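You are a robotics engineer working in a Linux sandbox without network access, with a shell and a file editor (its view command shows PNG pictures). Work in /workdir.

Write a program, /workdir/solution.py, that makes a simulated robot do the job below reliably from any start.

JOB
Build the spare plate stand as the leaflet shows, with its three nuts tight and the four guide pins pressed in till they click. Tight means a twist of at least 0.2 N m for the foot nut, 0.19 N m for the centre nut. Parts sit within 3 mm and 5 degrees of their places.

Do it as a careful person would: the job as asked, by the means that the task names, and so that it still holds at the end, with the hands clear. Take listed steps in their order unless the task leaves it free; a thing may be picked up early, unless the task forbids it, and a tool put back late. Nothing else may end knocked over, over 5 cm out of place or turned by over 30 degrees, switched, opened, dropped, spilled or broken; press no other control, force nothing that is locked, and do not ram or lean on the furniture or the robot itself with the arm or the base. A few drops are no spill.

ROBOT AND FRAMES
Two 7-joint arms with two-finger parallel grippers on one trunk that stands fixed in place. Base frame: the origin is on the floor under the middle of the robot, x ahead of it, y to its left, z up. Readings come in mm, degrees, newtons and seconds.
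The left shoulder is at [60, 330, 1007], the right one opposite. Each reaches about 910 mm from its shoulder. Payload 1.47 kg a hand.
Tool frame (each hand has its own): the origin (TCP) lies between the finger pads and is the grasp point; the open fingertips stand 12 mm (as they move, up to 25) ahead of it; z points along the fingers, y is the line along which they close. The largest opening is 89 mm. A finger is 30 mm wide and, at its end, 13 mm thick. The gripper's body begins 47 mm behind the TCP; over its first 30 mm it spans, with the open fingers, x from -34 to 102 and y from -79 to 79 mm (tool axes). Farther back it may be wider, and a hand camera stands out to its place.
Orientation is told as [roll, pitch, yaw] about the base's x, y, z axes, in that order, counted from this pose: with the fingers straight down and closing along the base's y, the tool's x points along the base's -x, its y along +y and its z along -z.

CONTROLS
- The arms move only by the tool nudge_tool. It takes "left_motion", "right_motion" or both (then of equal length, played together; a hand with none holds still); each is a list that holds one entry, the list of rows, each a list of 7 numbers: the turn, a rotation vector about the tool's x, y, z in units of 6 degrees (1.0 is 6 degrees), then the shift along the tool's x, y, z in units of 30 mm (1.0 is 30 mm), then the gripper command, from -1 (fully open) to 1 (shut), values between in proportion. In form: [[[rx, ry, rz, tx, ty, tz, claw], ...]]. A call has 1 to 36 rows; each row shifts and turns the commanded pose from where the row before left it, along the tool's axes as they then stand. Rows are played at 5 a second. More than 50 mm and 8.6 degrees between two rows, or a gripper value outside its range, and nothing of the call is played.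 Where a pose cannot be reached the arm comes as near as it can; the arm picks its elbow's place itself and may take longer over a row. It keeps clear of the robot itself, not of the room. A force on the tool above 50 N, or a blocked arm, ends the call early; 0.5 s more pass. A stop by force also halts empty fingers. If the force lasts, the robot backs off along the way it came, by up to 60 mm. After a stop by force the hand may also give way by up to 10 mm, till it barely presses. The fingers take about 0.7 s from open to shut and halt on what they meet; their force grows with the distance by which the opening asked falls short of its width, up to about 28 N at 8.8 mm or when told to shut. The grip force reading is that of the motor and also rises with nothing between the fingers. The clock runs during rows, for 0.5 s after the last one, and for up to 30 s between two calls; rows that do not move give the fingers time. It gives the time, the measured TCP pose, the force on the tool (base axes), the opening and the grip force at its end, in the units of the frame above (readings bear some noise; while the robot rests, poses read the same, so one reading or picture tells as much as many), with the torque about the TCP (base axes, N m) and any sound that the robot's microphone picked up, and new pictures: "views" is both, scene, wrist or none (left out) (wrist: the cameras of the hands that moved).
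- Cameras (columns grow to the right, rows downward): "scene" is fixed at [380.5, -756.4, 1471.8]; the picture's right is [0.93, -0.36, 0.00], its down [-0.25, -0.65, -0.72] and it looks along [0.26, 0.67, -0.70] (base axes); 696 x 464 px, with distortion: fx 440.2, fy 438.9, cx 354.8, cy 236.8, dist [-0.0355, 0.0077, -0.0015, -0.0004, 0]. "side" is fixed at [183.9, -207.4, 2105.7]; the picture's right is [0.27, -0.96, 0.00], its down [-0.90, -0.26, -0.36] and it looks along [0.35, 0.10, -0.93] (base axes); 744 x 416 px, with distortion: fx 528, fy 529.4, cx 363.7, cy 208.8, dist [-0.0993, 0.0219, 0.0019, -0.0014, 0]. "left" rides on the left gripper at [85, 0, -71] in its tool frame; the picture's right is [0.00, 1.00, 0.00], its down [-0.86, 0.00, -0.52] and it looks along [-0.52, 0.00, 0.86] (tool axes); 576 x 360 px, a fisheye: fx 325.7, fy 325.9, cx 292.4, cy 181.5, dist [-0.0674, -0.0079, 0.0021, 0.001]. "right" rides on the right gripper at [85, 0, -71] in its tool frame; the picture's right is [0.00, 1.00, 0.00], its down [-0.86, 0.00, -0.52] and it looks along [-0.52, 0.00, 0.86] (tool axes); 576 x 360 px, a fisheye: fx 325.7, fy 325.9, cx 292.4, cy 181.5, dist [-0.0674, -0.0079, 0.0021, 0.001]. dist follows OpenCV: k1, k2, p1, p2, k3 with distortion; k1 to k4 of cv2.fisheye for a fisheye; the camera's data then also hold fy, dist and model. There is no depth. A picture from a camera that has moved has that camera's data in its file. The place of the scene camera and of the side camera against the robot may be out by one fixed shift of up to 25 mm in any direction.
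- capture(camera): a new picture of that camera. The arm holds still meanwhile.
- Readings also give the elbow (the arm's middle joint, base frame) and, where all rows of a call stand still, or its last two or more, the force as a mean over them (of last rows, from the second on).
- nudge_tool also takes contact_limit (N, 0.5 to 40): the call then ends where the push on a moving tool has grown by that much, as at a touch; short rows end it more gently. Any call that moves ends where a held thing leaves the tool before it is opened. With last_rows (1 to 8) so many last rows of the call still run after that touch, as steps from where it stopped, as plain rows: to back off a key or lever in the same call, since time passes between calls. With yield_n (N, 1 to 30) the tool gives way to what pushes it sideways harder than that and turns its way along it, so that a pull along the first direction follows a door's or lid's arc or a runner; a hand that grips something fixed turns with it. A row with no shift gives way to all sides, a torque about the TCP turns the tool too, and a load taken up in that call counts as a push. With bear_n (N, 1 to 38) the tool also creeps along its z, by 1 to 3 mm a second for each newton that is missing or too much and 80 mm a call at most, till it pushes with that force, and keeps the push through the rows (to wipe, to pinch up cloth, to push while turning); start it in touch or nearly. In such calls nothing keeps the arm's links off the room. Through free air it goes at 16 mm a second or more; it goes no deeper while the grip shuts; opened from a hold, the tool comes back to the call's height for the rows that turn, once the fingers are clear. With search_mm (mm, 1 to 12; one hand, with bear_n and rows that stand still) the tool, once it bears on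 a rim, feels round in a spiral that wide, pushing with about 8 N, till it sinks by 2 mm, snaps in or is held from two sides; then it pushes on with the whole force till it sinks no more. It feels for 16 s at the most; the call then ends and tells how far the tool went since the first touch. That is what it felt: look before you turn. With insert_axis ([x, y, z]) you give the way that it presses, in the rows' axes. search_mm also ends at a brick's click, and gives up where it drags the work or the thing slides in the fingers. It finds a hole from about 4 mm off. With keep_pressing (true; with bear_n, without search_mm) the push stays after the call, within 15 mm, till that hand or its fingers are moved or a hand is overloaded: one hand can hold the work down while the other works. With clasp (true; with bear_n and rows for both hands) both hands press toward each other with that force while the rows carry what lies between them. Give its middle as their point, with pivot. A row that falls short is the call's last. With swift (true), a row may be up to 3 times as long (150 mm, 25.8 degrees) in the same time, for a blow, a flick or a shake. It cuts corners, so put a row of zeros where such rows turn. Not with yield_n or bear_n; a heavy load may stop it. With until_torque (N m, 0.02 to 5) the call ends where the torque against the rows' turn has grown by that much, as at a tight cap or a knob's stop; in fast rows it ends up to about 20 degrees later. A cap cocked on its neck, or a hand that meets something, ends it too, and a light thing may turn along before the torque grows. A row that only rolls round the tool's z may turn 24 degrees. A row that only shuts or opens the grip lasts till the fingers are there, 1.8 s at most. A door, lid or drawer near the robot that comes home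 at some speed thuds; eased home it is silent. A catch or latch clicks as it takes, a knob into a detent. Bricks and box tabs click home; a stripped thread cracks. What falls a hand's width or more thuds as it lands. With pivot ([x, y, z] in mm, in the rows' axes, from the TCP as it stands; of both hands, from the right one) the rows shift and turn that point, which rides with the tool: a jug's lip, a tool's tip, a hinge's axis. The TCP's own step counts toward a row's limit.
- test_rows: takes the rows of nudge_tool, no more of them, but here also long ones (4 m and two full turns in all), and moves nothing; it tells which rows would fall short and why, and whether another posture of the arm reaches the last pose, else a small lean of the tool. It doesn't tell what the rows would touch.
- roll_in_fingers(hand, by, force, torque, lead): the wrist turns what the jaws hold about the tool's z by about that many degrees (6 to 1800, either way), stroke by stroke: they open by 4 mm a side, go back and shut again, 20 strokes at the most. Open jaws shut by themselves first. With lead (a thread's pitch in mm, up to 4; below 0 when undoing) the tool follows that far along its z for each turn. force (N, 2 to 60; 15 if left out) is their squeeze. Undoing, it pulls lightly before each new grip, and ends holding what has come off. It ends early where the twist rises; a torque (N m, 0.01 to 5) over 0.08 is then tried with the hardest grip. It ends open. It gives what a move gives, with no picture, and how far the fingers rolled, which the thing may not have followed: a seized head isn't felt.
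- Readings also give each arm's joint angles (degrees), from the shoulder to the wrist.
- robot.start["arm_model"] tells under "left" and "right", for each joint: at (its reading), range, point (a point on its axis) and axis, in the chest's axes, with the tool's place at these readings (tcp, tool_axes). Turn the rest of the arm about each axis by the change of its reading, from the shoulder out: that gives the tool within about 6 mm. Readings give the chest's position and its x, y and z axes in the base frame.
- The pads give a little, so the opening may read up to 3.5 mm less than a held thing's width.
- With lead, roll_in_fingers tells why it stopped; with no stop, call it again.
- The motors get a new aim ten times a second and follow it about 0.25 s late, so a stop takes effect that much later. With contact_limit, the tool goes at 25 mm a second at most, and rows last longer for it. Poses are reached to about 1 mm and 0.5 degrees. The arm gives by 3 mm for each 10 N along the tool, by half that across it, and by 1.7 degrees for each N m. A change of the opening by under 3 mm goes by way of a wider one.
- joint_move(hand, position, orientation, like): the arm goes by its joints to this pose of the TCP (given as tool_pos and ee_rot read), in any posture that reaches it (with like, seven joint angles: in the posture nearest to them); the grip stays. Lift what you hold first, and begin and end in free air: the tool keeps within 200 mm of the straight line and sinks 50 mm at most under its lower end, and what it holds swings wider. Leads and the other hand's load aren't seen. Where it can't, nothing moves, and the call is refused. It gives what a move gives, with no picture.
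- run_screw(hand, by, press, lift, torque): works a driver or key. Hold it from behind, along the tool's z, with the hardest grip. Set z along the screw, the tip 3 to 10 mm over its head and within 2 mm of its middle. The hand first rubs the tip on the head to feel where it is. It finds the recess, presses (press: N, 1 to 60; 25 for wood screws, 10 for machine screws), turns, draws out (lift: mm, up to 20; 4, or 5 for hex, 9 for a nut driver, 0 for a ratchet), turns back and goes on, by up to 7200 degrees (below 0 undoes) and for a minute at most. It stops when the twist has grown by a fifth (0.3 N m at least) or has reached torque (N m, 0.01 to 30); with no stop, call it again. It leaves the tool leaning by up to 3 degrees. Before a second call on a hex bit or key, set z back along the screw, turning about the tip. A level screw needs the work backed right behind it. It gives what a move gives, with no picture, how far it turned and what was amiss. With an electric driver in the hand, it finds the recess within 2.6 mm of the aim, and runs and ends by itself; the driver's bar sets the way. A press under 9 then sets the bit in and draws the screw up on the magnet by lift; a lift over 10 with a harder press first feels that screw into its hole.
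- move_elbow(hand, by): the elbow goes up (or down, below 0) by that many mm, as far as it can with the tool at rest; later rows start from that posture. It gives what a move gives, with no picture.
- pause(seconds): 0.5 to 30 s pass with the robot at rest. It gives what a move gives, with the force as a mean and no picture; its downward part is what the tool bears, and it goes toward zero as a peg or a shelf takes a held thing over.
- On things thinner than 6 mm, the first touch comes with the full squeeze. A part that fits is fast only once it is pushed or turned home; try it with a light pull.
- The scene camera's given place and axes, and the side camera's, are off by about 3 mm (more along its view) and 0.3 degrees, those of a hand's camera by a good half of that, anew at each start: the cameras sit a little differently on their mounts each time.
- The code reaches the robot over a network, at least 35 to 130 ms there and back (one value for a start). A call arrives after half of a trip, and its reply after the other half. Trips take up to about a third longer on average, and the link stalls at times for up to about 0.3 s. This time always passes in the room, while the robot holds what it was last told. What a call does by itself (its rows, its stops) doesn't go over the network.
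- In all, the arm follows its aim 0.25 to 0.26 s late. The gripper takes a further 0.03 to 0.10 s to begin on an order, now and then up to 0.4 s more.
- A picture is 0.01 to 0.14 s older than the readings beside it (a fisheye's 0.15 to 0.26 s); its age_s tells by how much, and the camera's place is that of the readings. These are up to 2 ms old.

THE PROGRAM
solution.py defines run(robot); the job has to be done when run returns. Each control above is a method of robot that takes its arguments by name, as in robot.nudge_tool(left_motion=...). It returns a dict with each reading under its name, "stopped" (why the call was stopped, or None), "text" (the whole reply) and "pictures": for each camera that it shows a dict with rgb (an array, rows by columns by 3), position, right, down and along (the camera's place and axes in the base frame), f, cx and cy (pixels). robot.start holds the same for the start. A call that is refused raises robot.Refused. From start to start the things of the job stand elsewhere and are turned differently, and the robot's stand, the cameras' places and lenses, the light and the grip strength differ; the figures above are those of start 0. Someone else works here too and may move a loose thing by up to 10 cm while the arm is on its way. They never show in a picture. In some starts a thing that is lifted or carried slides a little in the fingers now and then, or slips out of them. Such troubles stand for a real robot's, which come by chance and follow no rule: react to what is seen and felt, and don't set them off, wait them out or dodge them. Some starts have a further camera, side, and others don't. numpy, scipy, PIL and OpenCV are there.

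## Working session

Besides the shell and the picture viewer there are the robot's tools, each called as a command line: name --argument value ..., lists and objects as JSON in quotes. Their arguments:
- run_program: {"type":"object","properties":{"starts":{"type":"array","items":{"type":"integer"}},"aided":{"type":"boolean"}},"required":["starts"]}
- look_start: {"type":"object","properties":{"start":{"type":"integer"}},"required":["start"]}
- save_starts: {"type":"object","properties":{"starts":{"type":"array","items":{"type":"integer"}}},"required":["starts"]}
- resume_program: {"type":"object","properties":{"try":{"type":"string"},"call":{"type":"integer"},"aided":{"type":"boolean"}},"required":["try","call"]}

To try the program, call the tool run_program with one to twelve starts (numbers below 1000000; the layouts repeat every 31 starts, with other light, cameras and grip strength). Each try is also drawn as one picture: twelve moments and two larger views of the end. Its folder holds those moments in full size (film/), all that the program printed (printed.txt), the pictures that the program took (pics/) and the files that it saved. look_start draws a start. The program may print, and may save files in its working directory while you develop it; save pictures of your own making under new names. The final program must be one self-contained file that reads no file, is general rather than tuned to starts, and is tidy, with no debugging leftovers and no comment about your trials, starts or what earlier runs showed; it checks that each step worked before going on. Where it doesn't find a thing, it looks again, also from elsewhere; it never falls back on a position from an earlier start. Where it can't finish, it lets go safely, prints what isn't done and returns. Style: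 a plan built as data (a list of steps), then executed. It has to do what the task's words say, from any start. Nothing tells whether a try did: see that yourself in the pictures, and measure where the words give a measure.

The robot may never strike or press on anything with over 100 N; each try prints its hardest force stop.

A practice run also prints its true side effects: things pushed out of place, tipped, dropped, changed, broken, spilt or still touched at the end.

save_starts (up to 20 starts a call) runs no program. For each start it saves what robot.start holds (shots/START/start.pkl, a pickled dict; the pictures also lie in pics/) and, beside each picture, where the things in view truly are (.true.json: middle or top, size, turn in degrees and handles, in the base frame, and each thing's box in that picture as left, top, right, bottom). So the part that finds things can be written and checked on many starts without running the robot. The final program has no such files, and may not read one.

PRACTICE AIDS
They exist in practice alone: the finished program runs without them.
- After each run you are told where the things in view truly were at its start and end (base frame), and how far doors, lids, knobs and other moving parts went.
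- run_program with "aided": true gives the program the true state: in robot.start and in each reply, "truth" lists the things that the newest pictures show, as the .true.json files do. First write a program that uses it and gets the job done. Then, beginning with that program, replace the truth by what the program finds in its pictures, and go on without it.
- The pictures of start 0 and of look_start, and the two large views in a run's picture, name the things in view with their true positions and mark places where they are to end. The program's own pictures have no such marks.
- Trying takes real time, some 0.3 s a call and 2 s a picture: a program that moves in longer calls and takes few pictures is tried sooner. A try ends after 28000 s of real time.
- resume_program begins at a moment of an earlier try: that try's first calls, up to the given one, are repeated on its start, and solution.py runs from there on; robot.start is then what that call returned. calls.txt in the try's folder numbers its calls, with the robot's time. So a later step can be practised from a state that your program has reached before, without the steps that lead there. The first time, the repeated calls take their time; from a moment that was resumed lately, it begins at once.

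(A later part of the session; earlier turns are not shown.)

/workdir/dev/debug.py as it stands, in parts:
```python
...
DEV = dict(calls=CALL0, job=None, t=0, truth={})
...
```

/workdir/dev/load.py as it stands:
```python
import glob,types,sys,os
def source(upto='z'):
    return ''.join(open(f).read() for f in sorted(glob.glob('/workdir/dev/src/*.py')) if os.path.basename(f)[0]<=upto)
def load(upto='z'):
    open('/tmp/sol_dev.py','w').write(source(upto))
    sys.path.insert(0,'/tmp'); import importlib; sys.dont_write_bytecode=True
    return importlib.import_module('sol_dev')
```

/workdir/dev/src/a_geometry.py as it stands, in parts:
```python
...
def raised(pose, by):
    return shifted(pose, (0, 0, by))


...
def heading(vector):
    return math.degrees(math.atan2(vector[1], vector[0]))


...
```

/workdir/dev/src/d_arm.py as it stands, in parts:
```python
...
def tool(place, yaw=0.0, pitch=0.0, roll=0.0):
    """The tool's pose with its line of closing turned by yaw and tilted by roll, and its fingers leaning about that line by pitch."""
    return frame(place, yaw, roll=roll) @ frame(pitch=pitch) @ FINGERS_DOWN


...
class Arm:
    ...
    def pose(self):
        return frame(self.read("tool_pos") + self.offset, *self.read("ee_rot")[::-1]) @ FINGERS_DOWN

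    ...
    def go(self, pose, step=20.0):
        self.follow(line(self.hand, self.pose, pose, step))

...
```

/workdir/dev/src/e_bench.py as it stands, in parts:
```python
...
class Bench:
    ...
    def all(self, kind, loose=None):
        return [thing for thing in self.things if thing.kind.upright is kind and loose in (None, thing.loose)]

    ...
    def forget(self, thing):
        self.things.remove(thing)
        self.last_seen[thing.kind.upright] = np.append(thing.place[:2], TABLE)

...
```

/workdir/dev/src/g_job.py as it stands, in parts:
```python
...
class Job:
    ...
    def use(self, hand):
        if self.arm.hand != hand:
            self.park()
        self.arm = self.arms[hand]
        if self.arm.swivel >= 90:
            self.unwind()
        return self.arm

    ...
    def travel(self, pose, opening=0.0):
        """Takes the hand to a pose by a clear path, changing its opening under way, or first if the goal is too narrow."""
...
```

```bash
cd /workdir; cut -c1-200 runs/034_start95/trace.txt | grep -v pause | head -50
```

```text
STEP 2 call 66 t 0 real 0 set the column on the base
67 138.2 nudge l5  [775.5, 383.8, 926.2] [-0.4, 12.1, -117.3] F[0.6, 0.6, -0.4] T[0.03, -0.02, 0.01] w88.6 0.1 J[-6, 54, 12]  
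70 142.2 nudge l10  [836.0, 366.4, 926.4] [-0.2, 31.1, -177.4] F[-0.8, -0.5, 0.9] T[0.03, 0.03, 0.01] w88.6 0.2 J[-20, 48, 27]  
73 146.4 nudge l10  [780.5, 344.1, 927.4] [0.3, 12.1, 122.9] F[0.0, -0.6, -0.5] T[0.03, 0.0, -0.02] w88.6 0.0 J[-20, 60, 42]  
74 147.8 move_ l {'by': 150} [779.8, 343.8, 927.8] [0.3, 12.1, 122.9] F[0.2, 0.3, 0.3] T[0.02, -0.04, 0.01] w88.6 0.1 J[-7, 55, 6]  ['left hand out of reach, approached as far as the arm can: row 1']
  [76 149] fit examine confirm column [629.35  75.63 753.03  -0.01  -0.    90.09] change [-0.26  0.12  0.03  0.   -0.01  0.23] sup 0.1
  [76 149] confirm column 0.1 0.65 [nan nan  0.]
  [76 149] discover examine 3 ['column'] -> column [767. 376. 740.   0.   0.  82.] cpu 23.81
  [76 149] plan fit left column [767.31 376.29 740.     0.     0.    82.09] lean 18.0 cost 1.79 goal [629.61  75.51 753.  ] cpu 0.04
77 177.8 nudge l20  [766.1, 374.5, 913.6] [0.3, 18.1, -98.0] F[0.2, -0.4, 0.1] T[-0.02, -0.03, 0.01] w53.5 0.1 J[15, 57, -31]  
78 179.1 move_ l {'by': 150} [766.2, 374.4, 913.1] [0.3, 18.1, -98.1] F[0.4, -0.1, -0.1] T[0.03, 0.0, 0.0] w53.5 0.0 J[15, 57, -31]  ['left hand out of reach, approached as far as the arm can: row 1']
  [80 180] fit still_there fit column [767.21 376.22 740.     0.     0.    82.24] change [-0.1  -0.07  0.    0.    0.    0.15] sup 0.94
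81 182.3 nudge l3 {'contact_limit': 8} [766.7, 373.4, 881.5] [-0.1, 17.8, -97.7] F[0.6, -0.7, 0.2] T[-0.02, 0.0, 0.0] w53.5 0.0 J[16, 58, -30]  
82 183.9 nudge l2 {'contact_limit': 8} [767.7, 374.3, 855.7] [-0.2, 18.5, -97.7] F[-0.2, 0.0, -0.2] T[0.05, -0.04, 0.03] w53.5 0.0 J[16, 60, -30]  
  [84 185] fit still_there fit column [767.5  376.14 740.     0.     0.    82.37] change [ 0.29 -0.08  0.    0.    0.    0.12] sup 0.92
85 186.1 nudge l1  [767.5, 374.5, 851.2] [-0.2, 17.8, -97.7] F[-0.4, -0.4, 0.4] T[-0.03, 0.0, -0.03] w53.5 0.1 J[16, 60, -30]  
86 187.7 nudge l1  [767.3, 374.6, 851.3] [-0.1, 17.8, -97.7] F[-0.3, 0.7, -0.4] T[0.01, 0.02, -0.05] w42.8 25.9 J[16, 60, -30]  
  [88 189] fit carry_out take column [767.67 375.91 739.95   0.12   0.03  82.21] change [ 0.34 -0.26 -0.05 -0.02  0.03 -0.12] sup 0.89
89 190.5 nudge l3  [766.8, 375.3, 876.3] [-0.2, 17.8, -97.7] F[0.1, 0.3, -4.4] T[-0.03, 0.0, -0.02] w42.8 26.0 J[15, 59, -30]  
90 197.0 nudge l29  [627.1, 77.3, 908.9] [-0.1, 17.9, 90.1] F[-0.7, 0.0, -4.6] T[0.0, 0.02, -0.01] w42.8 25.5 J[11, 28, 9]  
  [92 198] load column change [0.09 0.07 0.01 0.15 0.01 0.01] sup 0.94 mid [627.06  76.35 864.97] ([627.0, 76.0, 865.0], -90.0, 0)
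  [92 198] stand 1.0 [-0.27 -0.28  0.01  0.    0.    0.02]
  [92 198] fit take_aim sight_stand base [629.9   75.23 740.01   0.     0.    89.88] change [ 0.01 -0.01  0.01 -0.    0.   -0.  ] sup 1.0
93 199.4 nudge l1  [630.4, 76.5, 895.1] [-0.2, 17.9, 90.1] F[-0.2, 0.9, -4.0] T[0.01, -0.02, 0.02] w42.8 26.1 J[11, 29, 9]  
  [95 200] load column change [ 0.12 -0.    0.08  0.17  0.01  0.03] sup 0.93 mid [629.87  75.28 850.93] ([630.0, 75.0, 851.0], -90.0, 0)
  [95 200] stand 1.0 [-0.25 -0.12  0.02  0.    0.    0.07]
  [95 200] fit take_aim sight_stand base [630.01  74.97 740.03   0.     0.    89.96] change [-0.   -0.01  0.02 -0.    0.    0.01] sup 1.0
96 201.8 nudge l1  [630.3, 76.4, 890.2] [-0.1, 17.9, 90.1] F[-0.1, 0.1, -5.9] T[0.02, 0.0, -0.01] w42.8 24.9 J[11, 30, 9]  
97 203.2 nudge l4 {'contact_limit': 4} [631.1, 75.6, 882.8] [0.2, 17.8, 90.2] F[1.0, 0.5, -4.6] T[0.02, 0.01, -0.04] w42.8 25.5 J[11, 31, 10] STOP row 4 (left): contact; the commanded pose now lies on
  [97 203] height 18.5
98 205.3 nudge l8 {'bear_n': 7, 'yield_n': 1, 'insert_axis': [-0.3057, -0.0033, 0.9521]} [631.4, 76.3, 864.6] [0.0, 17.9, 90.1] F[-2.3, 2.6, 2.1] T[-0.22, 0.18, -0.17] w42.8 25.6 J[11, 32, 10]  
  [98 205] height bear 0.3
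99 206.1 nudge l1  [631.3, 76.2, 864.5] [-0.1, 17.8, 90.1] F[-3.1, 2.2, 2.1] T[-0.07, 0.18, -0.06] w42.8 25.9 J[11, 32, 10]  
100 207.9 nudge l1  [631.3, 76.1, 864.8] [-0.1, 17.9, 90.1] F[-1.3, 0.7, 0.2] T[0.01, 0.01, 0.03] w53.6 0.0 J[11, 32, 10]  
101 209.4 nudge l4  [629.7, 76.7, 924.5] [-0.1, 17.8, 90.1] F[0.2, -0.2, -1.0] T[0.0, -0.02, 0.02] w53.6 0.0 J[11, 28, 10]  
  [103 210] fit set_in confirm column [630.34  74.8  752.92   0.06   0.03  89.92] change [ 0.32 -0.16 -0.11 -0.03  0.06 -0.03] sup 0.97
  [103 210] confirm column 0.97 0.48 [0.56]
The stand is built.
END call 103 t 210 real 88 cpu 30
```

```bash
cd /workdir; cat > dev/x9.py <<'E'

# dev: topple the column away from the robot
_fit9 = Job.fit
def fit9(self, seat):
    if not DEV.get('toppled'):
        DEV['toppled'] = 1; t = self.bench.all(seat.kind)[0]; arm = self.use('left')
        d = t.pose[:3, 1] * np.sign(t.pose[0, 1]); y = heading(d) + 180
        p = t.place + (0, 0, t.kind.height - 15)
        self.travel(tool(p - 75 * d, y, 30), 0); arm.go(tool(p + 35 * d, y, 30), 8); arm.go(raised(arm.pose, 60)); self.bench.forget(t)
    _fit9(self, seat)
PLAN = [(st[0], fit9, *st[2:]) for st in PLAN]
E
python dev/mk.py from=033_start95:2 last=3 exp=dev/x9.py
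```

```text
resume 033_start95 call 48
```

resume_program --try "033_start95" --call 48 --aided true

```text
start 95: the program ran to its end; ended at 329 s after 133 calls; force stops 0; side effects: none; picture: runs/035_start95/film.png
truly, at the start (base frame, mm): stand column middle [775.0, 385.0, 808.0], turned 82.0 degrees; stand slide middle [612.0, 322.0, 785.0], turned 55.0 degrees; nest carrier middle [557.0, -149.0, 760.0], turned -90.0 degrees; nest rail middle [555.0, 502.0, 748.0], turned -123.0 degrees; nest rail middle [694.0, 463.0, 748.0], turned -82.0 degrees; foot nut middle [637.0, 240.0, 748.0], turned -89.0 degrees; foot nut middle [806.0, 199.0, 748.0], turned -106.0 degrees; centre nut middle [533.0, 120.0, 746.0], turned 67.0 degrees; guide pin middle [725.0, -211.0, 759.0], turned -171.0 degrees; guide pin middle [729.0, -403.0, 759.0], turned -52.0 degrees; guide pin middle [692.0, -230.0, 759.0], turned -114.0 degrees; guide pin middle [679.0, -109.0, 759.0], turned 175.0 degrees; wooden rest middle [590.0, -159.0, 746.0], turned -72.0 degrees; stand base middle [630.0, 75.0, 757.0], turned -90.0 degrees
truly, at the end (base frame, mm): stand column middle [630.0, 75.0, 821.0], turned 90.0 degrees; stand slide middle [596.0, 334.0, 785.0], turned 55.0 degrees; nest carrier middle [557.0, -149.0, 760.0], turned -90.0 degrees; nest rail middle [555.0, 502.0, 748.0], turned -123.0 degrees; nest rail middle [784.0, 103.0, 748.0], turned -30.0 degrees; foot nut middle [637.0, 240.0, 748.0], turned -89.0 degrees; foot nut middle [806.0, 199.0, 748.0], turned -106.0 degrees; centre nut middle [533.0, 120.0, 746.0], turned 67.0 degrees; guide pin middle [725.0, -211.0, 759.0], turned -171.0 degrees; guide pin middle [729.0, -403.0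, 759.0], turned -52.0 degrees; guide pin middle [692.0, -230.0, 759.0], turned -114.0 degrees; guide pin middle [679.0, -109.0, 759.0], turned 175.0 degrees; stand base middle [630.0, 75.0, 757.0], turned -90.0 degrees; wooden rest middle [590.0, -159.0, 746.0], turned -72.0 degrees; leaflet middle [871.0, -190.0, 873.0], turned -92.0 degrees; parts holder middle [630.0, -330.0, 748.0], turned -90.0 degrees
The stand is built.
END call 181 t 328 real 394 cpu 88
```

```bash
cd /workdir; cut -c1-190 runs/035_start95/trace.txt | grep -v "pause\|still_there\|stand " | head -90
```

```text
49 89.1 nudge r28  [280.9, -621.8, 1121.9] [-0.1, 0.1, 127.3] F[-0.1, 1.0, 0.7] T[0.0, -0.06, 0.01] w89.0 0.0 J[-21, -24, -25]  
50 94.1 nudge l22  [699.4, 394.3, 860.1] [-0.1, 29.8, 172.1] F[0.1, 0.2, 0.2] T[0.0, 0.01, 0.01] w0.0 21.0 J[-12, 26, 7]  
51 97.5 nudge l14  [809.4, 379.9, 859.8] [-0.1, 29.7, 172.2] F[0.4, -1.0, -0.5] T[0.01, -0.01, -0.04] w0.0 21.4 J[-6, 45, 1]  
52 98.6 nudge l3  [808.0, 379.9, 920.8] [-0.2, 29.8, 172.1] F[-0.2, 1.0, 0.3] T[-0.03, -0.01, 0.02] w0.0 21.2 J[-5, 40, 0]  
53 101.4 nudge l11  [778.5, 407.4, 925.6] [0.4, 11.9, -115.6] F[-0.5, -0.1, 0.0] T[0.0, 0.0, 0.02] w88.6 0.1 J[6, 56, -23]  
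56 105.6 nudge l10  [739.3, 381.6, 926.2] [-0.1, 31.3, -175.5] F[0.1, -0.3, 0.0] T[-0.02, 0.01, -0.02] w88.6 0.1 J[2, 25, -7]  
59 109.6 nudge l10  [780.6, 362.2, 927.5] [-0.1, 12.0, 124.4] F[-0.5, 0.5, 0.0] T[-0.02, 0.01, -0.02] w88.6 0.1 J[-10, 55, 10]  
  [61 111] fit examine confirm column [629.47  75.48 753.02  -0.01  -0.01  89.95] change [-0.14 -0.02  0.02  0.01 -0.01  0.09] sup 0.06
  [61 111] confirm column 0.06 0.28 [nan nan  0.]
  [61 111] discover examine 3 ['column'] -> column lying flat [872. 371. 740.   0.   0.  -8.] cpu 30.19
  [61 111] plan drag left column lying flat [872.41 371.06 740.     0.     0.    -7.89] lean 32.0 cost 3.13 goal [778.44 336.85 740.  ] cpu 2.26
62 143.4 nudge l10  [876.8, 373.9, 835.1] [0.2, 31.6, 171.9] F[-0.3, -0.5, -1.2] T[-0.03, -0.02, -0.02] w88.6 0.0 J[-5, 63, 2]  
65 146.6 nudge l2 {'contact_limit': 8} [877.9, 368.7, 808.1] [-0.1, 31.9, 172.1] F[0.3, 0.1, -0.7] T[-0.01, 0.01, 0.02] w88.6 0.1 J[-5, 66, 2]  
66 148.2 nudge l2 {'contact_limit': 8} [877.6, 369.7, 779.9] [-0.1, 31.9, 172.1] F[-0.1, 0.0, -0.7] T[-0.01, 0.01, 0.0] w88.6 0.1 J[-5, 69, 2]  
69 150.4 nudge l1  [878.3, 370.2, 777.5] [-0.1, 32.0, 172.1] F[-0.1, 0.3, 0.6] T[0.04, 0.03, -0.01] w88.6 0.0 J[-5, 70, 3]  
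70 151.8 nudge l1  [877.9, 370.5, 777.3] [0.2, 32.2, 172.3] F[-2.2, -0.7, 3.2] T[-0.48, 0.05, -0.26] w80.9 25.5 J[-5, 70, 3]  
71 156.4 nudge l7 {'contact_limit': 20} [782.7, 336.4, 777.4] [0.2, 32.3, 172.3] F[0.3, 0.9, -4.1] T[-0.04, -0.12, 0.0] w80.9 25.6 J[-5, 48, 6]  
72 157.1 nudge l1  [783.5, 336.1, 777.4] [0.1, 32.3, 172.3] F[0.8, 0.0, -2.8] T[-0.06, -0.08, -0.01] w80.9 25.7 J[-5, 48, 5]  
73 158.1 nudge l1  [783.5, 336.3, 778.5] [0.2, 32.3, 172.2] F[-0.3, -0.1, 0.3] T[-0.03, 0.01, -0.01] w88.8 0.0 J[-5, 48, 5]  
74 159.2 nudge l3  [782.7, 336.8, 828.0] [0.2, 32.3, 172.2] F[0.6, 0.5, 0.5] T[-0.02, -0.01, 0.0] w88.8 0.1 J[-4, 42, 4]  
75 162.4 nudge l13  [781.2, 357.7, 926.6] [-0.1, 12.0, -119.5] F[0.4, -0.7, 0.2] T[0.03, 0.03, -0.01] w88.8 0.0 J[10, 57, -22]  
78 166.4 nudge l10  [741.5, 336.7, 926.7] [0.0, 31.0, -179.3] F[-0.7, -1.9, -0.3] T[-0.01, 0.02, -0.01] w88.8 0.1 J[5, 25, -6]  
81 170.6 nudge l10  [781.2, 315.8, 926.3] [-0.1, 12.3, 120.3] F[0.0, 0.7, 0.8] T[0.01, 0.0, 0.04] w88.8 0.0 J[-6, 55, 10]  
  [83 172] fit examine confirm column [629.14  75.79 753.03  -0.01  -0.    90.03] change [-0.47  0.28  0.03  0.   -0.01  0.17] sup 0.11
  [83 172] confirm column 0.11 0.76 [ nan  nan 0.01]
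  [83 172] discover examine 3 ['column'] -> column lying flat [778. 337. 740.   0.   0.  -8.] cpu 29.04
  [83 172] plan stage left rail [693.71 463.16 740.     0.     0.    97.91] lean 18.0 cost 2.49 goal [782.83 102.83 740.  ] cpu 3.07
84 203.9 nudge l8  [691.5, 463.4, 831.9] [0.5, 17.6, 98.1] F[0.6, 0.4, -0.5] T[-0.03, -0.04, -0.03] w29.4 0.1 J[-28, 46, 16]  
87 207.2 nudge l3 {'contact_limit': 8} [694.1, 466.7, 800.6] [-0.2, 17.9, 97.8] F[0.7, 0.1, -1.0] T[0.04, -0.02, -0.01] w29.4 0.0 J[-28, 49, 15]  
88 208.8 nudge l2 {'contact_limit': 8} [693.9, 465.7, 775.3] [-0.3, 18.4, 97.8] F[0.0, 0.2, 0.3] T[0.02, -0.02, 0.0] w29.4 0.1 J[-28, 51, 16]  
91 211.1 nudge l1  [692.4, 465.6, 771.1] [-0.1, 17.9, 97.9] F[0.2, 0.0, -0.4] T[0.0, -0.02, 0.01] w29.4 0.0 J[-28, 51, 15]  
92 212.0 nudge l1  [692.6, 465.6, 771.1] [-0.1, 17.9, 97.4] F[0.0, 0.5, 0.1] T[0.07, 0.01, -0.03] w18.1 26.1 J[-28, 52, 15]  
  [94 213] fit carry_out take rail [692.89 463.08 740.01  -0.09   0.08  97.31] change [ 0.02 -0.03  0.01 -0.08 -0.01 -0.12] sup 1.0
95 214.6 nudge l3  [692.1, 466.6, 796.4] [-0.1, 17.9, 97.4] F[0.1, 0.2, -1.2] T[0.0, -0.02, 0.01] w18.1 25.4 J[-28, 49, 16]  
96 221.0 nudge l15  [783.6, 105.1, 816.8] [0.0, 17.7, 150.2] F[-0.8, -0.1, -0.6] T[-0.03, 0.03, -0.02] w18.1 25.7 J[15, 57, 2]  
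  [98 222] load rail change [-0.13  0.12 -0.    0.    0.01 -0.03] sup 1.0 mid [785.67 103.6  792.9 ] ([786.0, 104.0, 793.0], -30.0, 0)
99 224.0 nudge l2 {'contact_limit': 8} [779.7, 103.4, 791.5] [0.0, 17.6, 150.1] F[-0.4, 0.3, -1.5] T[0.02, -0.03, -0.02] w18.1 26.0 J[15, 58, 2]  
100 225.1 nudge l1 {'contact_limit': 8} [781.6, 103.8, 779.6] [0.2, 18.1, 150.2] F[0.2, 0.5, -0.6] T[0.0, 0.01, 0.02] w18.1 26.1 J[15, 59, 3]  
101 226.7 nudge l4 {'contact_limit': 4} [781.3, 104.2, 771.0] [-0.1, 17.9, 150.2] F[-0.2, 0.0, 0.1] T[-0.04, -0.07, 0.0] w18.1 26.2 J[15, 60, 2] STOP row 4 (left): contact; the commanded pos
102 227.7 nudge l1  [780.8, 104.2, 770.6] [-0.2, 18.0, 150.2] F[-1.5, 0.3, -0.1] T[0.01, 0.03, 0.02] w29.4 0.1 J[15, 60, 2]  
103 228.7 nudge l2  [781.4, 103.1, 800.5] [-0.2, 17.9, 150.2] F[-0.2, 0.9, -0.7] T[-0.01, -0.03, -0.01] w29.4 0.1 J[15, 57, 2]  
  [105 230] plan stage left column lying flat [777.93 337.22 740.     0.     0.    -7.89] lean 10.0 cost 0.97 goal [710.76 450.76 740.  ] cpu 2.88
106 235.8 nudge l10  [779.9, 338.6, 827.1] [-0.2, 9.8, 172.2] F[-0.3, -0.1, 0.4] T[-0.01, -0.03, -0.01] w88.3 0.1 J[1, 52, -4]  
109 239.1 nudge l3 {'contact_limit': 8} [783.8, 335.5, 794.5] [0.2, 10.0, 172.3] F[0.2, -0.2, 0.9] T[0.02, 0.01, 0.02] w88.3 0.0 J[1, 56, -3]  
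110 240.6 nudge l2 {'contact_limit': 8} [782.5, 336.1, 770.4] [0.2, 10.1, 172.3] F[-0.1, -0.5, -0.8] T[0.0, 0.0, 0.02] w88.3 0.0 J[1, 58, -3]  
113 242.9 nudge l1  [783.2, 336.8, 766.4] [0.2, 10.1, 171.8] F[-0.3, -0.1, 0.5] T[0.0, -0.03, -0.01] w88.3 0.2 J[1, 58, -3]  
114 243.6 nudge l1  [782.4, 336.1, 765.2] [-0.5, 10.1, 172.2] F[-0.8, -0.4, 0.3] T[-0.01, -0.05, -0.01] w88.3 0.1 J[2, 58, -4]  
115 245.1 nudge l1  [781.9, 336.0, 765.1] [-0.5, 10.1, 172.2] F[-0.8, 0.2, 1.9] T[0.3, 0.06, 0.2] w80.9 25.7 J[2, 58, -4]  
  [117 246] fit carry_out take column lying flat [777.19 336.91 740.11   0.5   -0.58  -8.02] change [ 0.4  -0.11  0.11 -0.07 -0.58 -0.31] sup 0.84
118 247.7 nudge l3  [782.1, 335.8, 789.5] [-0.5, 10.2, 172.2] F[0.1, 0.4, -4.0] T[-0.01, -0.15, 0.0] w80.9 25.5 J[2, 55, -4]  
119 250.7 nudge l7  [718.0, 449.8, 811.5] [0.2, 9.4, 150.5] F[-0.5, 0.6, -5.5] T[-0.04, -0.11, -0.02] w80.9 25.8 J[-14, 44, 3]  
  [121 252] load column lying flat change [ 0.09  0.01  0.12 -0.01 -0.08  0.17] sup 0.86 mid [713.28 452.3  814.42]
122 253.7 nudge l2 {'contact_limit': 8} [714.7, 447.7, 785.8] [0.2, 9.5, 150.0] F[0.2, -0.4, -4.8] T[-0.06, -0.14, -0.03] w80.9 26.2 J[-15, 45, 4]  
123 255.5 nudge l1 {'contact_limit': 8} [714.5, 447.8, 772.7] [-0.3, 10.0, 149.9] F[-0.6, -0.1, -5.1] T[-0.05, -0.09, 0.01] w80.9 26.1 J[-15, 46, 4]  
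124 257.0 nudge l4 {'contact_limit': 4} [715.1, 447.2, 765.3] [-0.3, 9.7, 150.0] F[0.0, 0.6, -2.8] T[-0.01, -0.28, 0.01] w80.9 25.5 J[-14, 47, 4] STOP row 4 (left): contact; the commanded po
125 257.8 nudge l1  [714.3, 447.5, 765.4] [-0.3, 9.6, 149.9] F[-0.5, 0.2, -1.4] T[-0.01, -0.3, -0.1] w80.9 26.0 J[-14, 47, 4]  
126 259.2 nudge l1  [714.2, 447.4, 765.5] [-0.3, 9.5, 150.0] F[0.0, 0.0, -0.5] T[0.02, 0.02, 0.0] w88.8 0.1 J[-14, 47, 4]  
127 260.5 nudge l4  [713.8, 449.1, 826.4] [0.0, 9.4, 150.5] F[0.2, 0.4, -1.1] T[-0.01, 0.0, 0.02] w88.8 0.0 J[-15, 41, 4]  
  [129 262] plan tip left column lying flat [709.44 450.43 740.     0.     0.   -30.13] lean -10.0 cost 2.84 goal [832.35 441.4  809.12] cpu 0.67
130 264.0 nudge l4  [713.8, 447.4, 826.1] [0.1, -9.8, 149.7] F[0.2, 0.4, 0.4] T[-0.03, 0.01, 0.0] w88.8 0.0 J[-7, 57, -2]  
133 267.3 nudge l3 {'contact_limit': 8} [713.5, 446.0, 796.8] [-0.1, -10.3, 149.7] F[0.0, 0.6, -0.3] T[-0.01, 0.02, -0.02] w88.8 0.0 J[-7, 59, -2]  
134 268.9 nudge l2 {'contact_limit': 8} [712.5, 448.3, 769.4] [0.2, -9.9, 149.7] F[0.2, 0.0, -0.3] T[0.04, 0.02, 0.0] w88.8 0.1 J[-7, 60, -2]  
137 271.3 nudge l1  [712.6, 446.6, 765.6] [0.1, -9.9, 149.7] F[0.8, 0.6, -0.7] T[0.01, -0.02, -0.02] w88.8 0.1 J[-7, 60, -2]  
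138 272.9 nudge l1  [712.7, 447.4, 765.8] [0.0, -9.8, 149.8] F[1.8, 1.0, 3.2] T[-0.3, 0.42, -0.06] w80.8 25.7 J[-7, 60, -2]  
  [140 274] fit carry_out take column lying flat [708.84 449.47 740.23   0.02  -0.31 -30.38] change [ 0.2  -0.2   0.23 -0.14 -0.28 -0.08] sup 0.79
141 275.6 nudge l3  [713.5, 446.5, 790.2] [0.0, -10.0, 149.8] F[0.3, -0.1, -4.4] T[-0.08, -0.08, 0.0] w80.8 25.5 J[-7, 59, -2]  
142 280.9 nudge l22  [819.5, 418.3, 858.5] [-1.6, 82.7, -121.4] F[0.2, 0.4, -4.6] T[0.0, -0.02, -0.02] w80.8 25.8 J[46, 106, -91]  
  [144 282] load column lying flat change [-0.2   0.41  0.77 -0.12 -0.19 -0.22] sup 0.92 mid [818.75 417.56 854.16]
145 284.7 nudge l2 {'contact_limit': 8} [819.5, 418.7, 833.6] [3.3, 82.9, -116.7] F[0.8, 0.0, -5.2] T[0.0, 0.01, 0.03] w80.8 26.7 J[46, 106, -89]  
146 285.8 nudge l1 {'contact_limit': 8} [821.1, 417.5, 827.0] [5.0, 83.5, -114.7] F[0.0, 0.0, -4.5] T[-0.01, 0.02, 0.04] w80.8 26.1 J[45, 107, -89]  ['the left wrist leant on something, up t
147 287.2 nudge l6 {'contact_limit': 4} [817.7, 420.7, 809.8] [0.1, 83.2, -119.3] F[-0.8, 0.7, -2.8] T[0.1, 0.01, 0.02] w80.8 25.9 J[44, 106, -87] STOP row 4 (left): contact; the commanded p
148 287.9 nudge l1  [817.7, 420.6, 809.8] [0.1, 83.3, -119.4] F[-0.3, -0.2, -2.5] T[0.11, -0.01, 0.09] w80.8 25.6 J[44, 107, -87]  
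149 289.0 nudge l1  [818.4, 421.1, 809.2] [-1.7, 82.8, -121.2] F[-0.2, -0.7, -0.1] T[0.0, 0.0, 0.02] w88.7 0.1 J[44, 106, -86]  
150 290.8 nudge l6  [816.1, 421.2, 913.3] [-2.2, 82.7, -121.6] F[-0.4, -0.6, 0.6] T[0.03, 0.03, 0.0] w88.7 0.0 J[48, 96, -87]  
  [152 292] plan fit left column [821.21 419.9  740.     0.     0.   150.19] lean 25.0 cost 1.63 goal [629.61  75.51 753.  ] cpu 0.06
153 296.2 nudge l16  [818.6, 422.0, 914.1] [-0.1, 25.3, 149.9] F[-0.1, -0.4, 0.3] T[0.02, -0.01, 0.0] w53.9 0.0 J[-32, 58, 43]  
154 297.3 move_ l {'by': 150} [818.7, 422.0, 914.2] [-0.1, 25.3, 150.0] F[0.0, -0.1, 0.1] T[0.0, 0.0, 0.0] w53.9 0.1 J[-25, 54, 27]  ['left hand out of reach, approached as far as the arm ca
157 300.7 nudge l3 {'contact_limit': 8} [815.4, 422.9, 882.8] [-0.1, 25.2, 150.5] F[-0.3, -0.3, 0.2] T[0.0, -0.02, 0.0] w53.9 0.2 J[-26, 54, 27]  
158 302.3 nudge l2 {'contact_limit': 8} [816.0, 422.9, 856.6] [0.1, 24.6, 150.5] F[-0.6, 0.4, -0.7] T[0.01, -0.03, 0.01] w53.9 0.1 J[-25, 57, 26]  
161 304.6 nudge l1  [815.6, 423.0, 852.8] [-0.1, 25.3, 150.4] F[0.2, 0.8, -0.1] T[0.02, 0.02, -0.01] w53.9 0.1 J[-26, 56, 26]  
162 306.1 nudge l1  [815.5, 423.1, 852.8] [-0.1, 25.3, 150.4] F[0.8, -0.2, 0.3] T[-0.02, 0.11, 0.06] w42.9 25.6 J[-26, 56, 26]  
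  [164 307] fit carry_out take column [818.19 421.58 739.92  -0.09   0.03 150.51] change [-0.22 -0.07 -0.08 -0.02 -0.03  0.07] sup 0.94
165 308.7 nudge l3  [814.5, 422.4, 876.8] [0.0, 25.2, 150.5] F[-0.4, 0.2, -5.1] T[0.05, 0.02, 0.0] w42.9 25.9 J[-26, 54, 26]  
166 312.6 nudge l16  [630.3, 78.3, 910.3] [-0.1, 25.5, 89.8] F[0.7, 0.6, -4.8] T[0.03, 0.06, 0.0] w42.7 25.9 J[-21, 36, 47]  
167 313.8 move_ l {'by': 150} [629.7, 78.5, 910.0] [0.1, 25.4, 89.8] F[-0.5, -0.4, -4.5] T[0.0, -0.01, -0.01] w42.7 25.9 J[-5, 30, 26]  ['left hand out of reach, approached as far as the arm
  [169 315] load column change [-0.3   0.14 -0.01  0.07  0.09  0.15] sup 0.9 mid [628.92  75.08 864.31] ([629.0, 75.0, 865.0], 90.0, 0)
170 317.0 nudge l1  [630.8, 79.1, 896.0] [-0.3, 25.2, 89.7] F[-0.9, 0.1, -3.9] T[0.01, 0.0, -0.01] w42.7 25.9 J[-4, 30, 25]  
  [172 318] load column change [-0.35  0.23 -0.06  0.1   0.12  0.01] sup 0.9 mid [630.42  75.5  851.45] ([631.0, 75.0, 852.0], 90.0, 0)
173 320.3 nudge l1  [630.4, 78.8, 890.9] [-0.3, 25.2, 89.7] F[0.6, -0.4, -4.2] T[0.01, 0.03, -0.02] w42.7 25.7 J[-4, 31, 25]  
174 321.0 nudge l1  [630.6, 77.5, 891.4] [-0.3, 25.1, 89.7] F[-0.1, 0.1, -6.2] T[-0.01, 0.0, 0.02] w42.7 25.7 J[-3, 31, 25]  
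```

```bash
cd /workdir; grep -H "leant" runs/0[23]*/trace.txt | sed 's/F\[.*J\[/J[/' | cut -c1-330; grep -h "^146 " runs/035_start95/trace.txt; grep -i "leant" runs/035_start95/calls.txt | head
```

```text
runs/021_start7/trace.txt:145 228.4 nudge l2 {'contact_limit': 8} [770.6, -3.1, 777.5] [0.3, 25.0, 135.2] F[0.6, 0.3, 0.0] T[0.01, -0.02, 0.0] w38.5 0.2  ['the left wrist leant on something, up to 6 N']
runs/021_start7/trace.txt:146 229.5 pause l {'seconds': 0.5} [771.0, -3.2, 777.3] [0.2, 25.0, 135.2] F[0.2, 0.0, -0.7] T[-0.02, 0.0, 0.01] w38.5 0.1  ['the left wrist leant on something, up to 6 N']
runs/021_start7/trace.txt:148 230.6 nudge l1  [771.7, -3.5, 778.1] [-0.1, 25.6, 134.7] F[0.4, -0.7, 0.0] T[-0.04, 0.01, -0.01] w38.5 0.0  ['the left wrist leant on something, up to 14 N']
runs/021_start7/trace.txt:149 231.4 nudge l1  [772.0, -2.9, 777.4] [-0.2, 25.4, 135.1] F[-0.1, 1.1, -0.3] T[-0.04, -0.01, 0.0] w38.5 0.0  ['the left wrist leant on something, up to 20 N']
runs/021_start7/trace.txt:150 232.2 nudge l1  [773.0, -2.8, 776.9] [-0.3, 25.5, 135.0] F[0.7, 0.5, -1.0] T[0.01, -0.03, 0.0] w38.5 0.1  ['the left wrist leant on something, up to 27 N']
runs/021_start7/trace.txt:151 233.2 nudge l1  [773.0, -3.1, 776.8] [-0.2, 25.7, 134.9] F[1.0, 0.2, 2.9] T[-0.04, -0.01, -0.01] w26.1 27.6  ['the left wrist leant on something, up to 27 N']
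runs/021_start7/trace.txt:152 234.2 pause l {'seconds': 0.5} [772.9, -3.0, 776.8] [-0.1, 25.8, 134.9] F[2.8, -0.1, 4.5] T[-0.05, -0.06, 0.01] w26.1 27.2  ['the left wrist leant on something, up to 22 N']
runs/021_start7/trace.txt:154 235.7 nudge l3  [765.1, -3.0, 783.1] [0.4, 23.8, 134.9] F[0.3, -0.1, -0.2] T[0.06, -0.02, 0.02] w26.1 27.7  ['the left wrist leant on something, up to 18 N']
runs/021_start7/trace.txt:214 294.9 nudge l1  [771.6, -2.0, 787.8] [-0.1, 29.8, 135.0] F[-0.5, 0.1, -1.0] T[0.01, -0.02, -0.02] w25.8 27.9  ['the left wrist leant on something, up to 4 N']
runs/021_start7/trace.txt:215 296.5 nudge l4 {'contact_limit': 3} [776.3, -2.2, 786.7] [-0.5, 30.6, 134.9] F[-0.7, -0.3, -0.2] T[-0.01, 0.0, 0.01] w25.8 27.6  ['the left wrist leant on something, up to 23 N']
runs/021_start7/trace.txt:216 297.5 nudge l1  [775.8, -2.5, 786.5] [-0.3, 30.8, 134.7] F[0.9, 0.4, -0.7] T[-0.02, -0.03, 0.01] w37.8 0.1  ['the left wrist leant on something, up to 22 N']
runs/021_start7/trace.txt:217 298.5 nudge l2  [770.1, -3.6, 803.0] [0.0, 29.4, 134.7] F[0.1, -0.4, 0.0] T[-0.01, -0.03, -0.01] w37.8 0.1  ['the left wrist leant on something, up to 20 N']
runs/021_start7/trace.txt:227 313.4 nudge l2 {'contact_limit': 8} [779.9, -1.5, 775.3] [0.0, 25.0, 135.3] F[-0.1, -0.9, -0.1] T[0.0, -0.02, 0.01] w37.7 0.1  ['the left wrist leant on something, up to 5 N']
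runs/021_start7/trace.txt:228 314.5 pause l {'seconds': 0.5} [780.0, -1.6, 775.3] [-0.1, 25.0, 135.3] F[-0.1, 0.3, -0.1] T[0.01, 0.0, -0.04] w37.7 0.0  ['the left wrist leant on something, up to 5 N']
runs/021_start7/trace.txt:230 315.6 nudge l1  [781.0, -2.3, 775.1] [-0.2, 25.3, 134.8] F[0.0, 0.7, -0.4] T[-0.01, 0.02, 0.01] w37.7 0.1  ['the left wrist leant on something, up to 9 N']
runs/021_start7/trace.txt:231 316.3 nudge l1  [780.2, -2.2, 774.7] [0.2, 25.5, 135.1] F[-0.2, 0.8, -0.3] T[-0.03, 0.0, 0.01] w37.7 0.1  ['the left wrist leant on something, up to 12 N']
runs/021_start7/trace.txt:232 317.1 nudge l1  [780.0, -1.0, 772.8] [0.1, 24.7, 135.2] F[-0.2, 0.1, 0.1] T[0.0, -0.03, -0.03] w37.7 0.1  ['the left wrist leant on something, up to 12 N']
runs/021_start7/trace.txt:233 318.3 nudge l1  [780.0, -1.0, 773.3] [-0.1, 24.9, 135.2] F[-0.2, -0.3, 1.4] T[-0.05, 0.01, 0.0] w25.6 28.6  ['the left wrist leant on something, up to 14 N']
runs/021_start7/trace.txt:234 319.4 pause l {'seconds': 0.5} [780.0, -1.0, 773.3] [-0.1, 24.9, 135.2] F[1.0, -1.5, 2.3] T[-0.01, 0.01, 0.0] w25.6 28.1  ['the left wrist leant on something, up to 11 N']
runs/021_start7/trace.txt:236 321.1 nudge l3  [776.4, -0.5, 790.9] [0.1, 24.2, 135.2] F[-0.3, -1.0, -0.1] T[-0.03, 0.01, -0.03] w25.6 27.8  ['the left wrist leant on something, up to 10 N']
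runs/026_start12/trace.txt:442 911.5 nudge l1  [739.8, -3.4, 777.5] [-0.2, 18.9, 150.3] J[17, 60, 15]  ['the left wrist leant on something, up to 11 N']
runs/026_start12/trace.txt:443 912.4 nudge l1  [738.9, -1.1, 773.6] [-0.2, 18.2, 150.3] J[17, 60, 15]  ['the left wrist leant on something, up to 15 N']
runs/026_start12/trace.txt:444 913.2 nudge l1  [738.8, -1.0, 773.5] [-0.5, 18.3, 149.8] J[17, 60, 15]  ['the left wrist leant on something, up to 20 N']
runs/026_start12/trace.txt:445 914.4 nudge l1  [738.6, -1.4, 773.6] [-0.2, 18.4, 150.0] J[17, 60, 15]  ['the left wrist leant on something, up to 20 N']
runs/026_start12/trace.txt:446 915.5 pause l {'seconds': 0.5} [738.5, -1.4, 773.6] [-0.2, 18.4, 150.0] J[17, 60, 15]  ['the left wrist leant on something, up to 19 N']
runs/026_start12/trace.txt:448 917.2 nudge l3  [730.6, -5.9, 787.7] [0.1, 17.0, 149.5] J[17, 58, 16]  ['the left wrist leant on something, up to 19 N']
runs/026_start7/trace.txt:453 893.2 nudge l1  [773.2, -2.0, 776.6] [-0.5, 25.4, 134.8] J[11, 66, 22]  ['the left wrist leant on something, up to 12 N']
runs/026_start7/trace.txt:454 894.0 nudge l1  [773.0, -1.6, 775.7] [-0.4, 25.2, 135.5] J[12, 66, 22]  ['the left wrist leant on something, up to 20 N']
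runs/026_start7/trace.txt:455 894.8 nudge l1  [772.3, -2.4, 775.6] [-0.2, 25.5, 135.0] J[11, 66, 22]  ['the left wrist leant on something, up to 24 N']
runs/026_start7/trace.txt:456 895.8 nudge l1  [772.8, -2.4, 776.3] [-0.3, 25.7, 135.0] J[11, 66, 22]  ['the left wrist leant on something, up to 22 N']
runs/026_start7/trace.txt:457 896.9 pause l {'seconds': 0.5} [772.8, -2.4, 776.3] [-0.3, 25.7, 135.0] J[11, 66, 22]  ['the left wrist leant on something, up to 20 N']
runs/026_start7/trace.txt:459 898.4 nudge l3  [762.3, -8.2, 785.3] [0.9, 24.3, 134.6] J[11, 64, 23]  ['the left wrist leant on something, up to 18 N']
runs/031_start78/trace.txt:441 889.8 nudge r2 {'contact_limit': 8} [827.2, -44.9, 777.4] [0.0, 32.2, -134.6] J[8, 75, 24]  ['the right forearm leant on something, up to 6 N']
runs/031_start78/trace.txt:442 890.9 pause r {'seconds': 0.5} [827.1, -45.0, 777.3] [0.0, 32.2, -134.6] J[8, 74, 24]  ['the right forearm leant on something, up to 6 N']
runs/031_start78/trace.txt:444 892.1 nudge r1  [829.0, -46.3, 777.0] [0.7, 32.2, -135.0] J[8, 74, 23]  ['the right forearm leant on something, up to 13 N']
runs/031_start78/trace.txt:445 892.8 nudge r1  [828.9, -45.8, 777.3] [0.4, 32.4, -134.9] J[8, 75, 23]  ['the right forearm leant on something, up to 21 N']
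runs/031_start78/trace.txt:446 893.6 nudge r1  [828.9, -45.5, 775.9] [0.1, 32.2, -134.9] J[8, 75, 24]  ['the right forearm leant on something, up to 25 N']
runs/031_start78/trace.txt:447 894.7 nudge r1  [828.5, -45.4, 775.4] [-0.2, 32.1, -135.0] J[8, 75, 24]  ['the right forearm leant on something, up to 25 N']
runs/031_start78/trace.txt:448 895.8 pause r {'seconds': 0.5} [828.4, -45.4, 775.4] [-0.1, 32.1, -135.0] J[8, 75, 24]  ['the right forearm leant on something, up to 17 N']
runs/031_start78/trace.txt:450 897.4 nudge r3  [821.7, -41.2, 784.9] [-1.2, 31.1, -135.1] J[8, 73, 24]  ['the right forearm leant on something, up to 15 N']
runs/032_start69/trace.txt:487 1069.4 nudge l2 {'contact_limit': 8} [771.7, -4.0, 778.4] [-0.2, 25.3, 135.0] J[13, 66, 19]  ['the left wrist leant on something, up to 6 N']
runs/032_start69/trace.txt:488 1070.5 pause l {'seconds': 0.5} [771.6, -3.9, 778.2] [-0.3, 25.3, 135.0] J[13, 66, 19]  ['the left wrist leant on something, up to 6 N']
runs/032_start69/trace.txt:490 1071.6 nudge l1  [772.8, -3.9, 778.9] [-0.5, 25.9, 135.0] J[13, 65, 19]  ['the left wrist leant on something, up to 14 N']
runs/032_start69/trace.txt:491 1072.6 nudge l1  [770.3, -3.3, 775.2] [0.2, 25.0, 135.1] J[13, 66, 19]  ['the left wrist leant on something, up to 22 N']
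runs/032_start69/trace.txt:492 1073.4 nudge l1  [771.0, -3.6, 775.7] [0.1, 25.2, 135.1] J[13, 66, 19]  ['the left wrist leant on something, up to 23 N']
runs/032_start69/trace.txt:493 1074.3 nudge l1  [770.9, -3.6, 775.5] [0.1, 25.3, 134.9] J[13, 66, 19]  ['the left wrist leant on something, up to 23 N']
runs/032_start69/trace.txt:494 1075.5 pause l {'seconds': 0.5} [770.9, -3.6, 775.4] [0.2, 25.3, 134.9] J[13, 66, 19]  ['the left wrist leant on something, up to 17 N']
runs/032_start69/trace.txt:496 1077.2 nudge l3  [764.3, -5.0, 784.3] [0.7, 23.9, 134.8] J[13, 64, 19]  ['the left wrist leant on something, up to 14 N']
runs/033_start100/trace.txt:447 1010.9 nudge l2 {'contact_limit': 8} [770.2, -2.5, 778.5] [-0.4, 25.3, 135.3] J[14, 64, 16]  ['the left wrist leant on something, up to 5 N']
runs/033_start100/trace.txt:448 1012.0 pause l {'seconds': 0.5} [770.0, -2.3, 778.3] [-0.4, 25.3, 135.3] J[14, 64, 16]  ['the left wrist leant on something, up to 5 N']
runs/033_start100/trace.txt:450 1013.2 nudge l1  [772.3, -3.2, 777.1] [-0.6, 25.2, 134.8] J[15, 65, 16]  ['the left wrist leant on something, up to 16 N']
runs/033_start100/trace.txt:451 1014.0 nudge l1  [772.1, -4.7, 777.0] [0.3, 25.9, 135.1] J[14, 66, 17]  ['the left wrist leant on something, up to 22 N']
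runs/033_start100/trace.txt:452 1014.9 nudge l1  [771.2, -2.8, 775.1] [-0.3, 24.9, 134.7] J[15, 66, 16]  ['the left wrist leant on something, up to 23 N']
runs/033_start100/trace.txt:453 1015.9 nudge l1  [771.9, -3.1, 775.5] [-0.2, 25.2, 135.0] J[14, 66, 16]  ['the left wrist leant on something, up to 24 N']
runs/033_start100/trace.txt:454 1017.0 pause l {'seconds': 0.5} [771.8, -3.1, 775.5] [-0.2, 25.2, 135.0] J[14, 66, 16]  ['the left wrist leant on something, up to 22 N']
runs/033_start100/trace.txt:456 1018.7 nudge l3  [765.6, -2.6, 784.3] [0.4, 23.9, 135.0] J[14, 64, 16]  ['the left wrist leant on something, up to 19 N']
runs/035_start95/trace.txt:146 285.8 nudge l1 {'contact_limit': 8} [821.1, 417.5, 827.0] [5.0, 83.5, -114.7] J[45, 107, -89]  ['the left wrist leant on something, up to 18 N']
runs/035_start95/trace.txt:147 287.2 nudge l6 {'contact_limit': 4} [817.7, 420.7, 809.8] [0.1, 83.2, -119.3] J[44, 106, -87] STOP row 4 (left): contact; the commanded pose now lies on the row's line, as far along as the tool got ['the left wrist leant on something, up to 30 N']
146 285.8 nudge l1 {'contact_limit': 8} [821.1, 417.5, 827.0] [5.0, 83.5, -114.7] F[0.0, 0.0, -4.5] T[-0.01, 0.02, 0.04] w80.8 26.1 J[45, 107, -89]  ['the left wrist leant on something, up to 18 N']
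```

```bash
cd /workdir; for f in runs/03[0-3]*/trace.txt; do awk -v f=$f '/^[0-9]+ [0-9.]+ nudge/{ if (match($0,/J\[[-0-9, ]+\]/)) { s=substr($0,RSTART+2,RLENGTH-3); split(s,a,", "); j=a[3]<0?-a[3]:a[3]; if (j>75) {n++; if(n<=2) print f, $1,$4,$5,$6,$7,$8,$9,$10,s} } }' $f; done | cut -c1-160 | head -50
```

```text
runs/031_start84/trace.txt 205 l28 [280.3, 620.8, 1123.6] [-0.1, 0.1, -127.1] -154, 43, 131
runs/031_start84/trace.txt 479 l10 [519.9, 449.7, 1118.8] [-0.1, -0.1, -165.5] -98, 8, 90
runs/031_start86/trace.txt 364 l13 [725.5, 331.9, 869.6] [-0.2, 45.8, 120.2] -64, 76, 78
runs/031_start88/trace.txt 239 l27 [278.2, 621.0, 1123.2] [0.1, 0.3, -127.0] -154, 44, 131
runs/031_start88/trace.txt 390 l10 [519.7, 449.2, 1117.5] [0.1, -0.4, -165.4] -97, 10, 90
runs/031_start90/trace.txt 287 r34 [641.4, 33.6, 813.8] [-0.2, 65.6, -89.9] -33, 92, 76
runs/031_start90/trace.txt 366 r26 [528.0, -57.8, 814.7] [0.3, -24.9, 110.8] -105, -49, 114
runs/032_start55/trace.txt 366 l13 [725.9, 329.0, 870.9] [-0.4, 45.7, 119.6] -64, 76, 78
runs/032_start69/trace.txt 778 r36 [503.1, 146.8, 850.9] [-1.0, 64.5, 149.4] -73, -78, 110
runs/032_start69/trace.txt 779 r1 [502.7, 146.5, 816.8] [-1.0, 64.5, 149.4] -74, -81, 112
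runs/032_start77/trace.txt 293 r24 [520.5, -451.3, 1119.7] [-0.1, 0.0, 165.6] 66, 5, -85
runs/032_start77/trace.txt 509 l22 [524.2, 156.9, 883.9] [0.1, 9.8, -169.2] -85, -21, 105
runs/033_start104/trace.txt 417 l19 [480.4, 25.9, 975.5] [-0.3, 17.7, 90.2] -45, 11, 79
runs/033_start104/trace.txt 421 l1 [478.0, 26.9, 961.5] [-0.2, 17.8, 90.3] -45, 12, 78
runs/033_start106/trace.txt 665 l10 [523.4, 155.4, 939.4] [0.3, 12.2, 101.9] 119, -13, -99
runs/033_start106/trace.txt 668 l19 [518.9, 449.0, 1118.5] [0.0, 0.1, -165.3] 62, 0, -76
```

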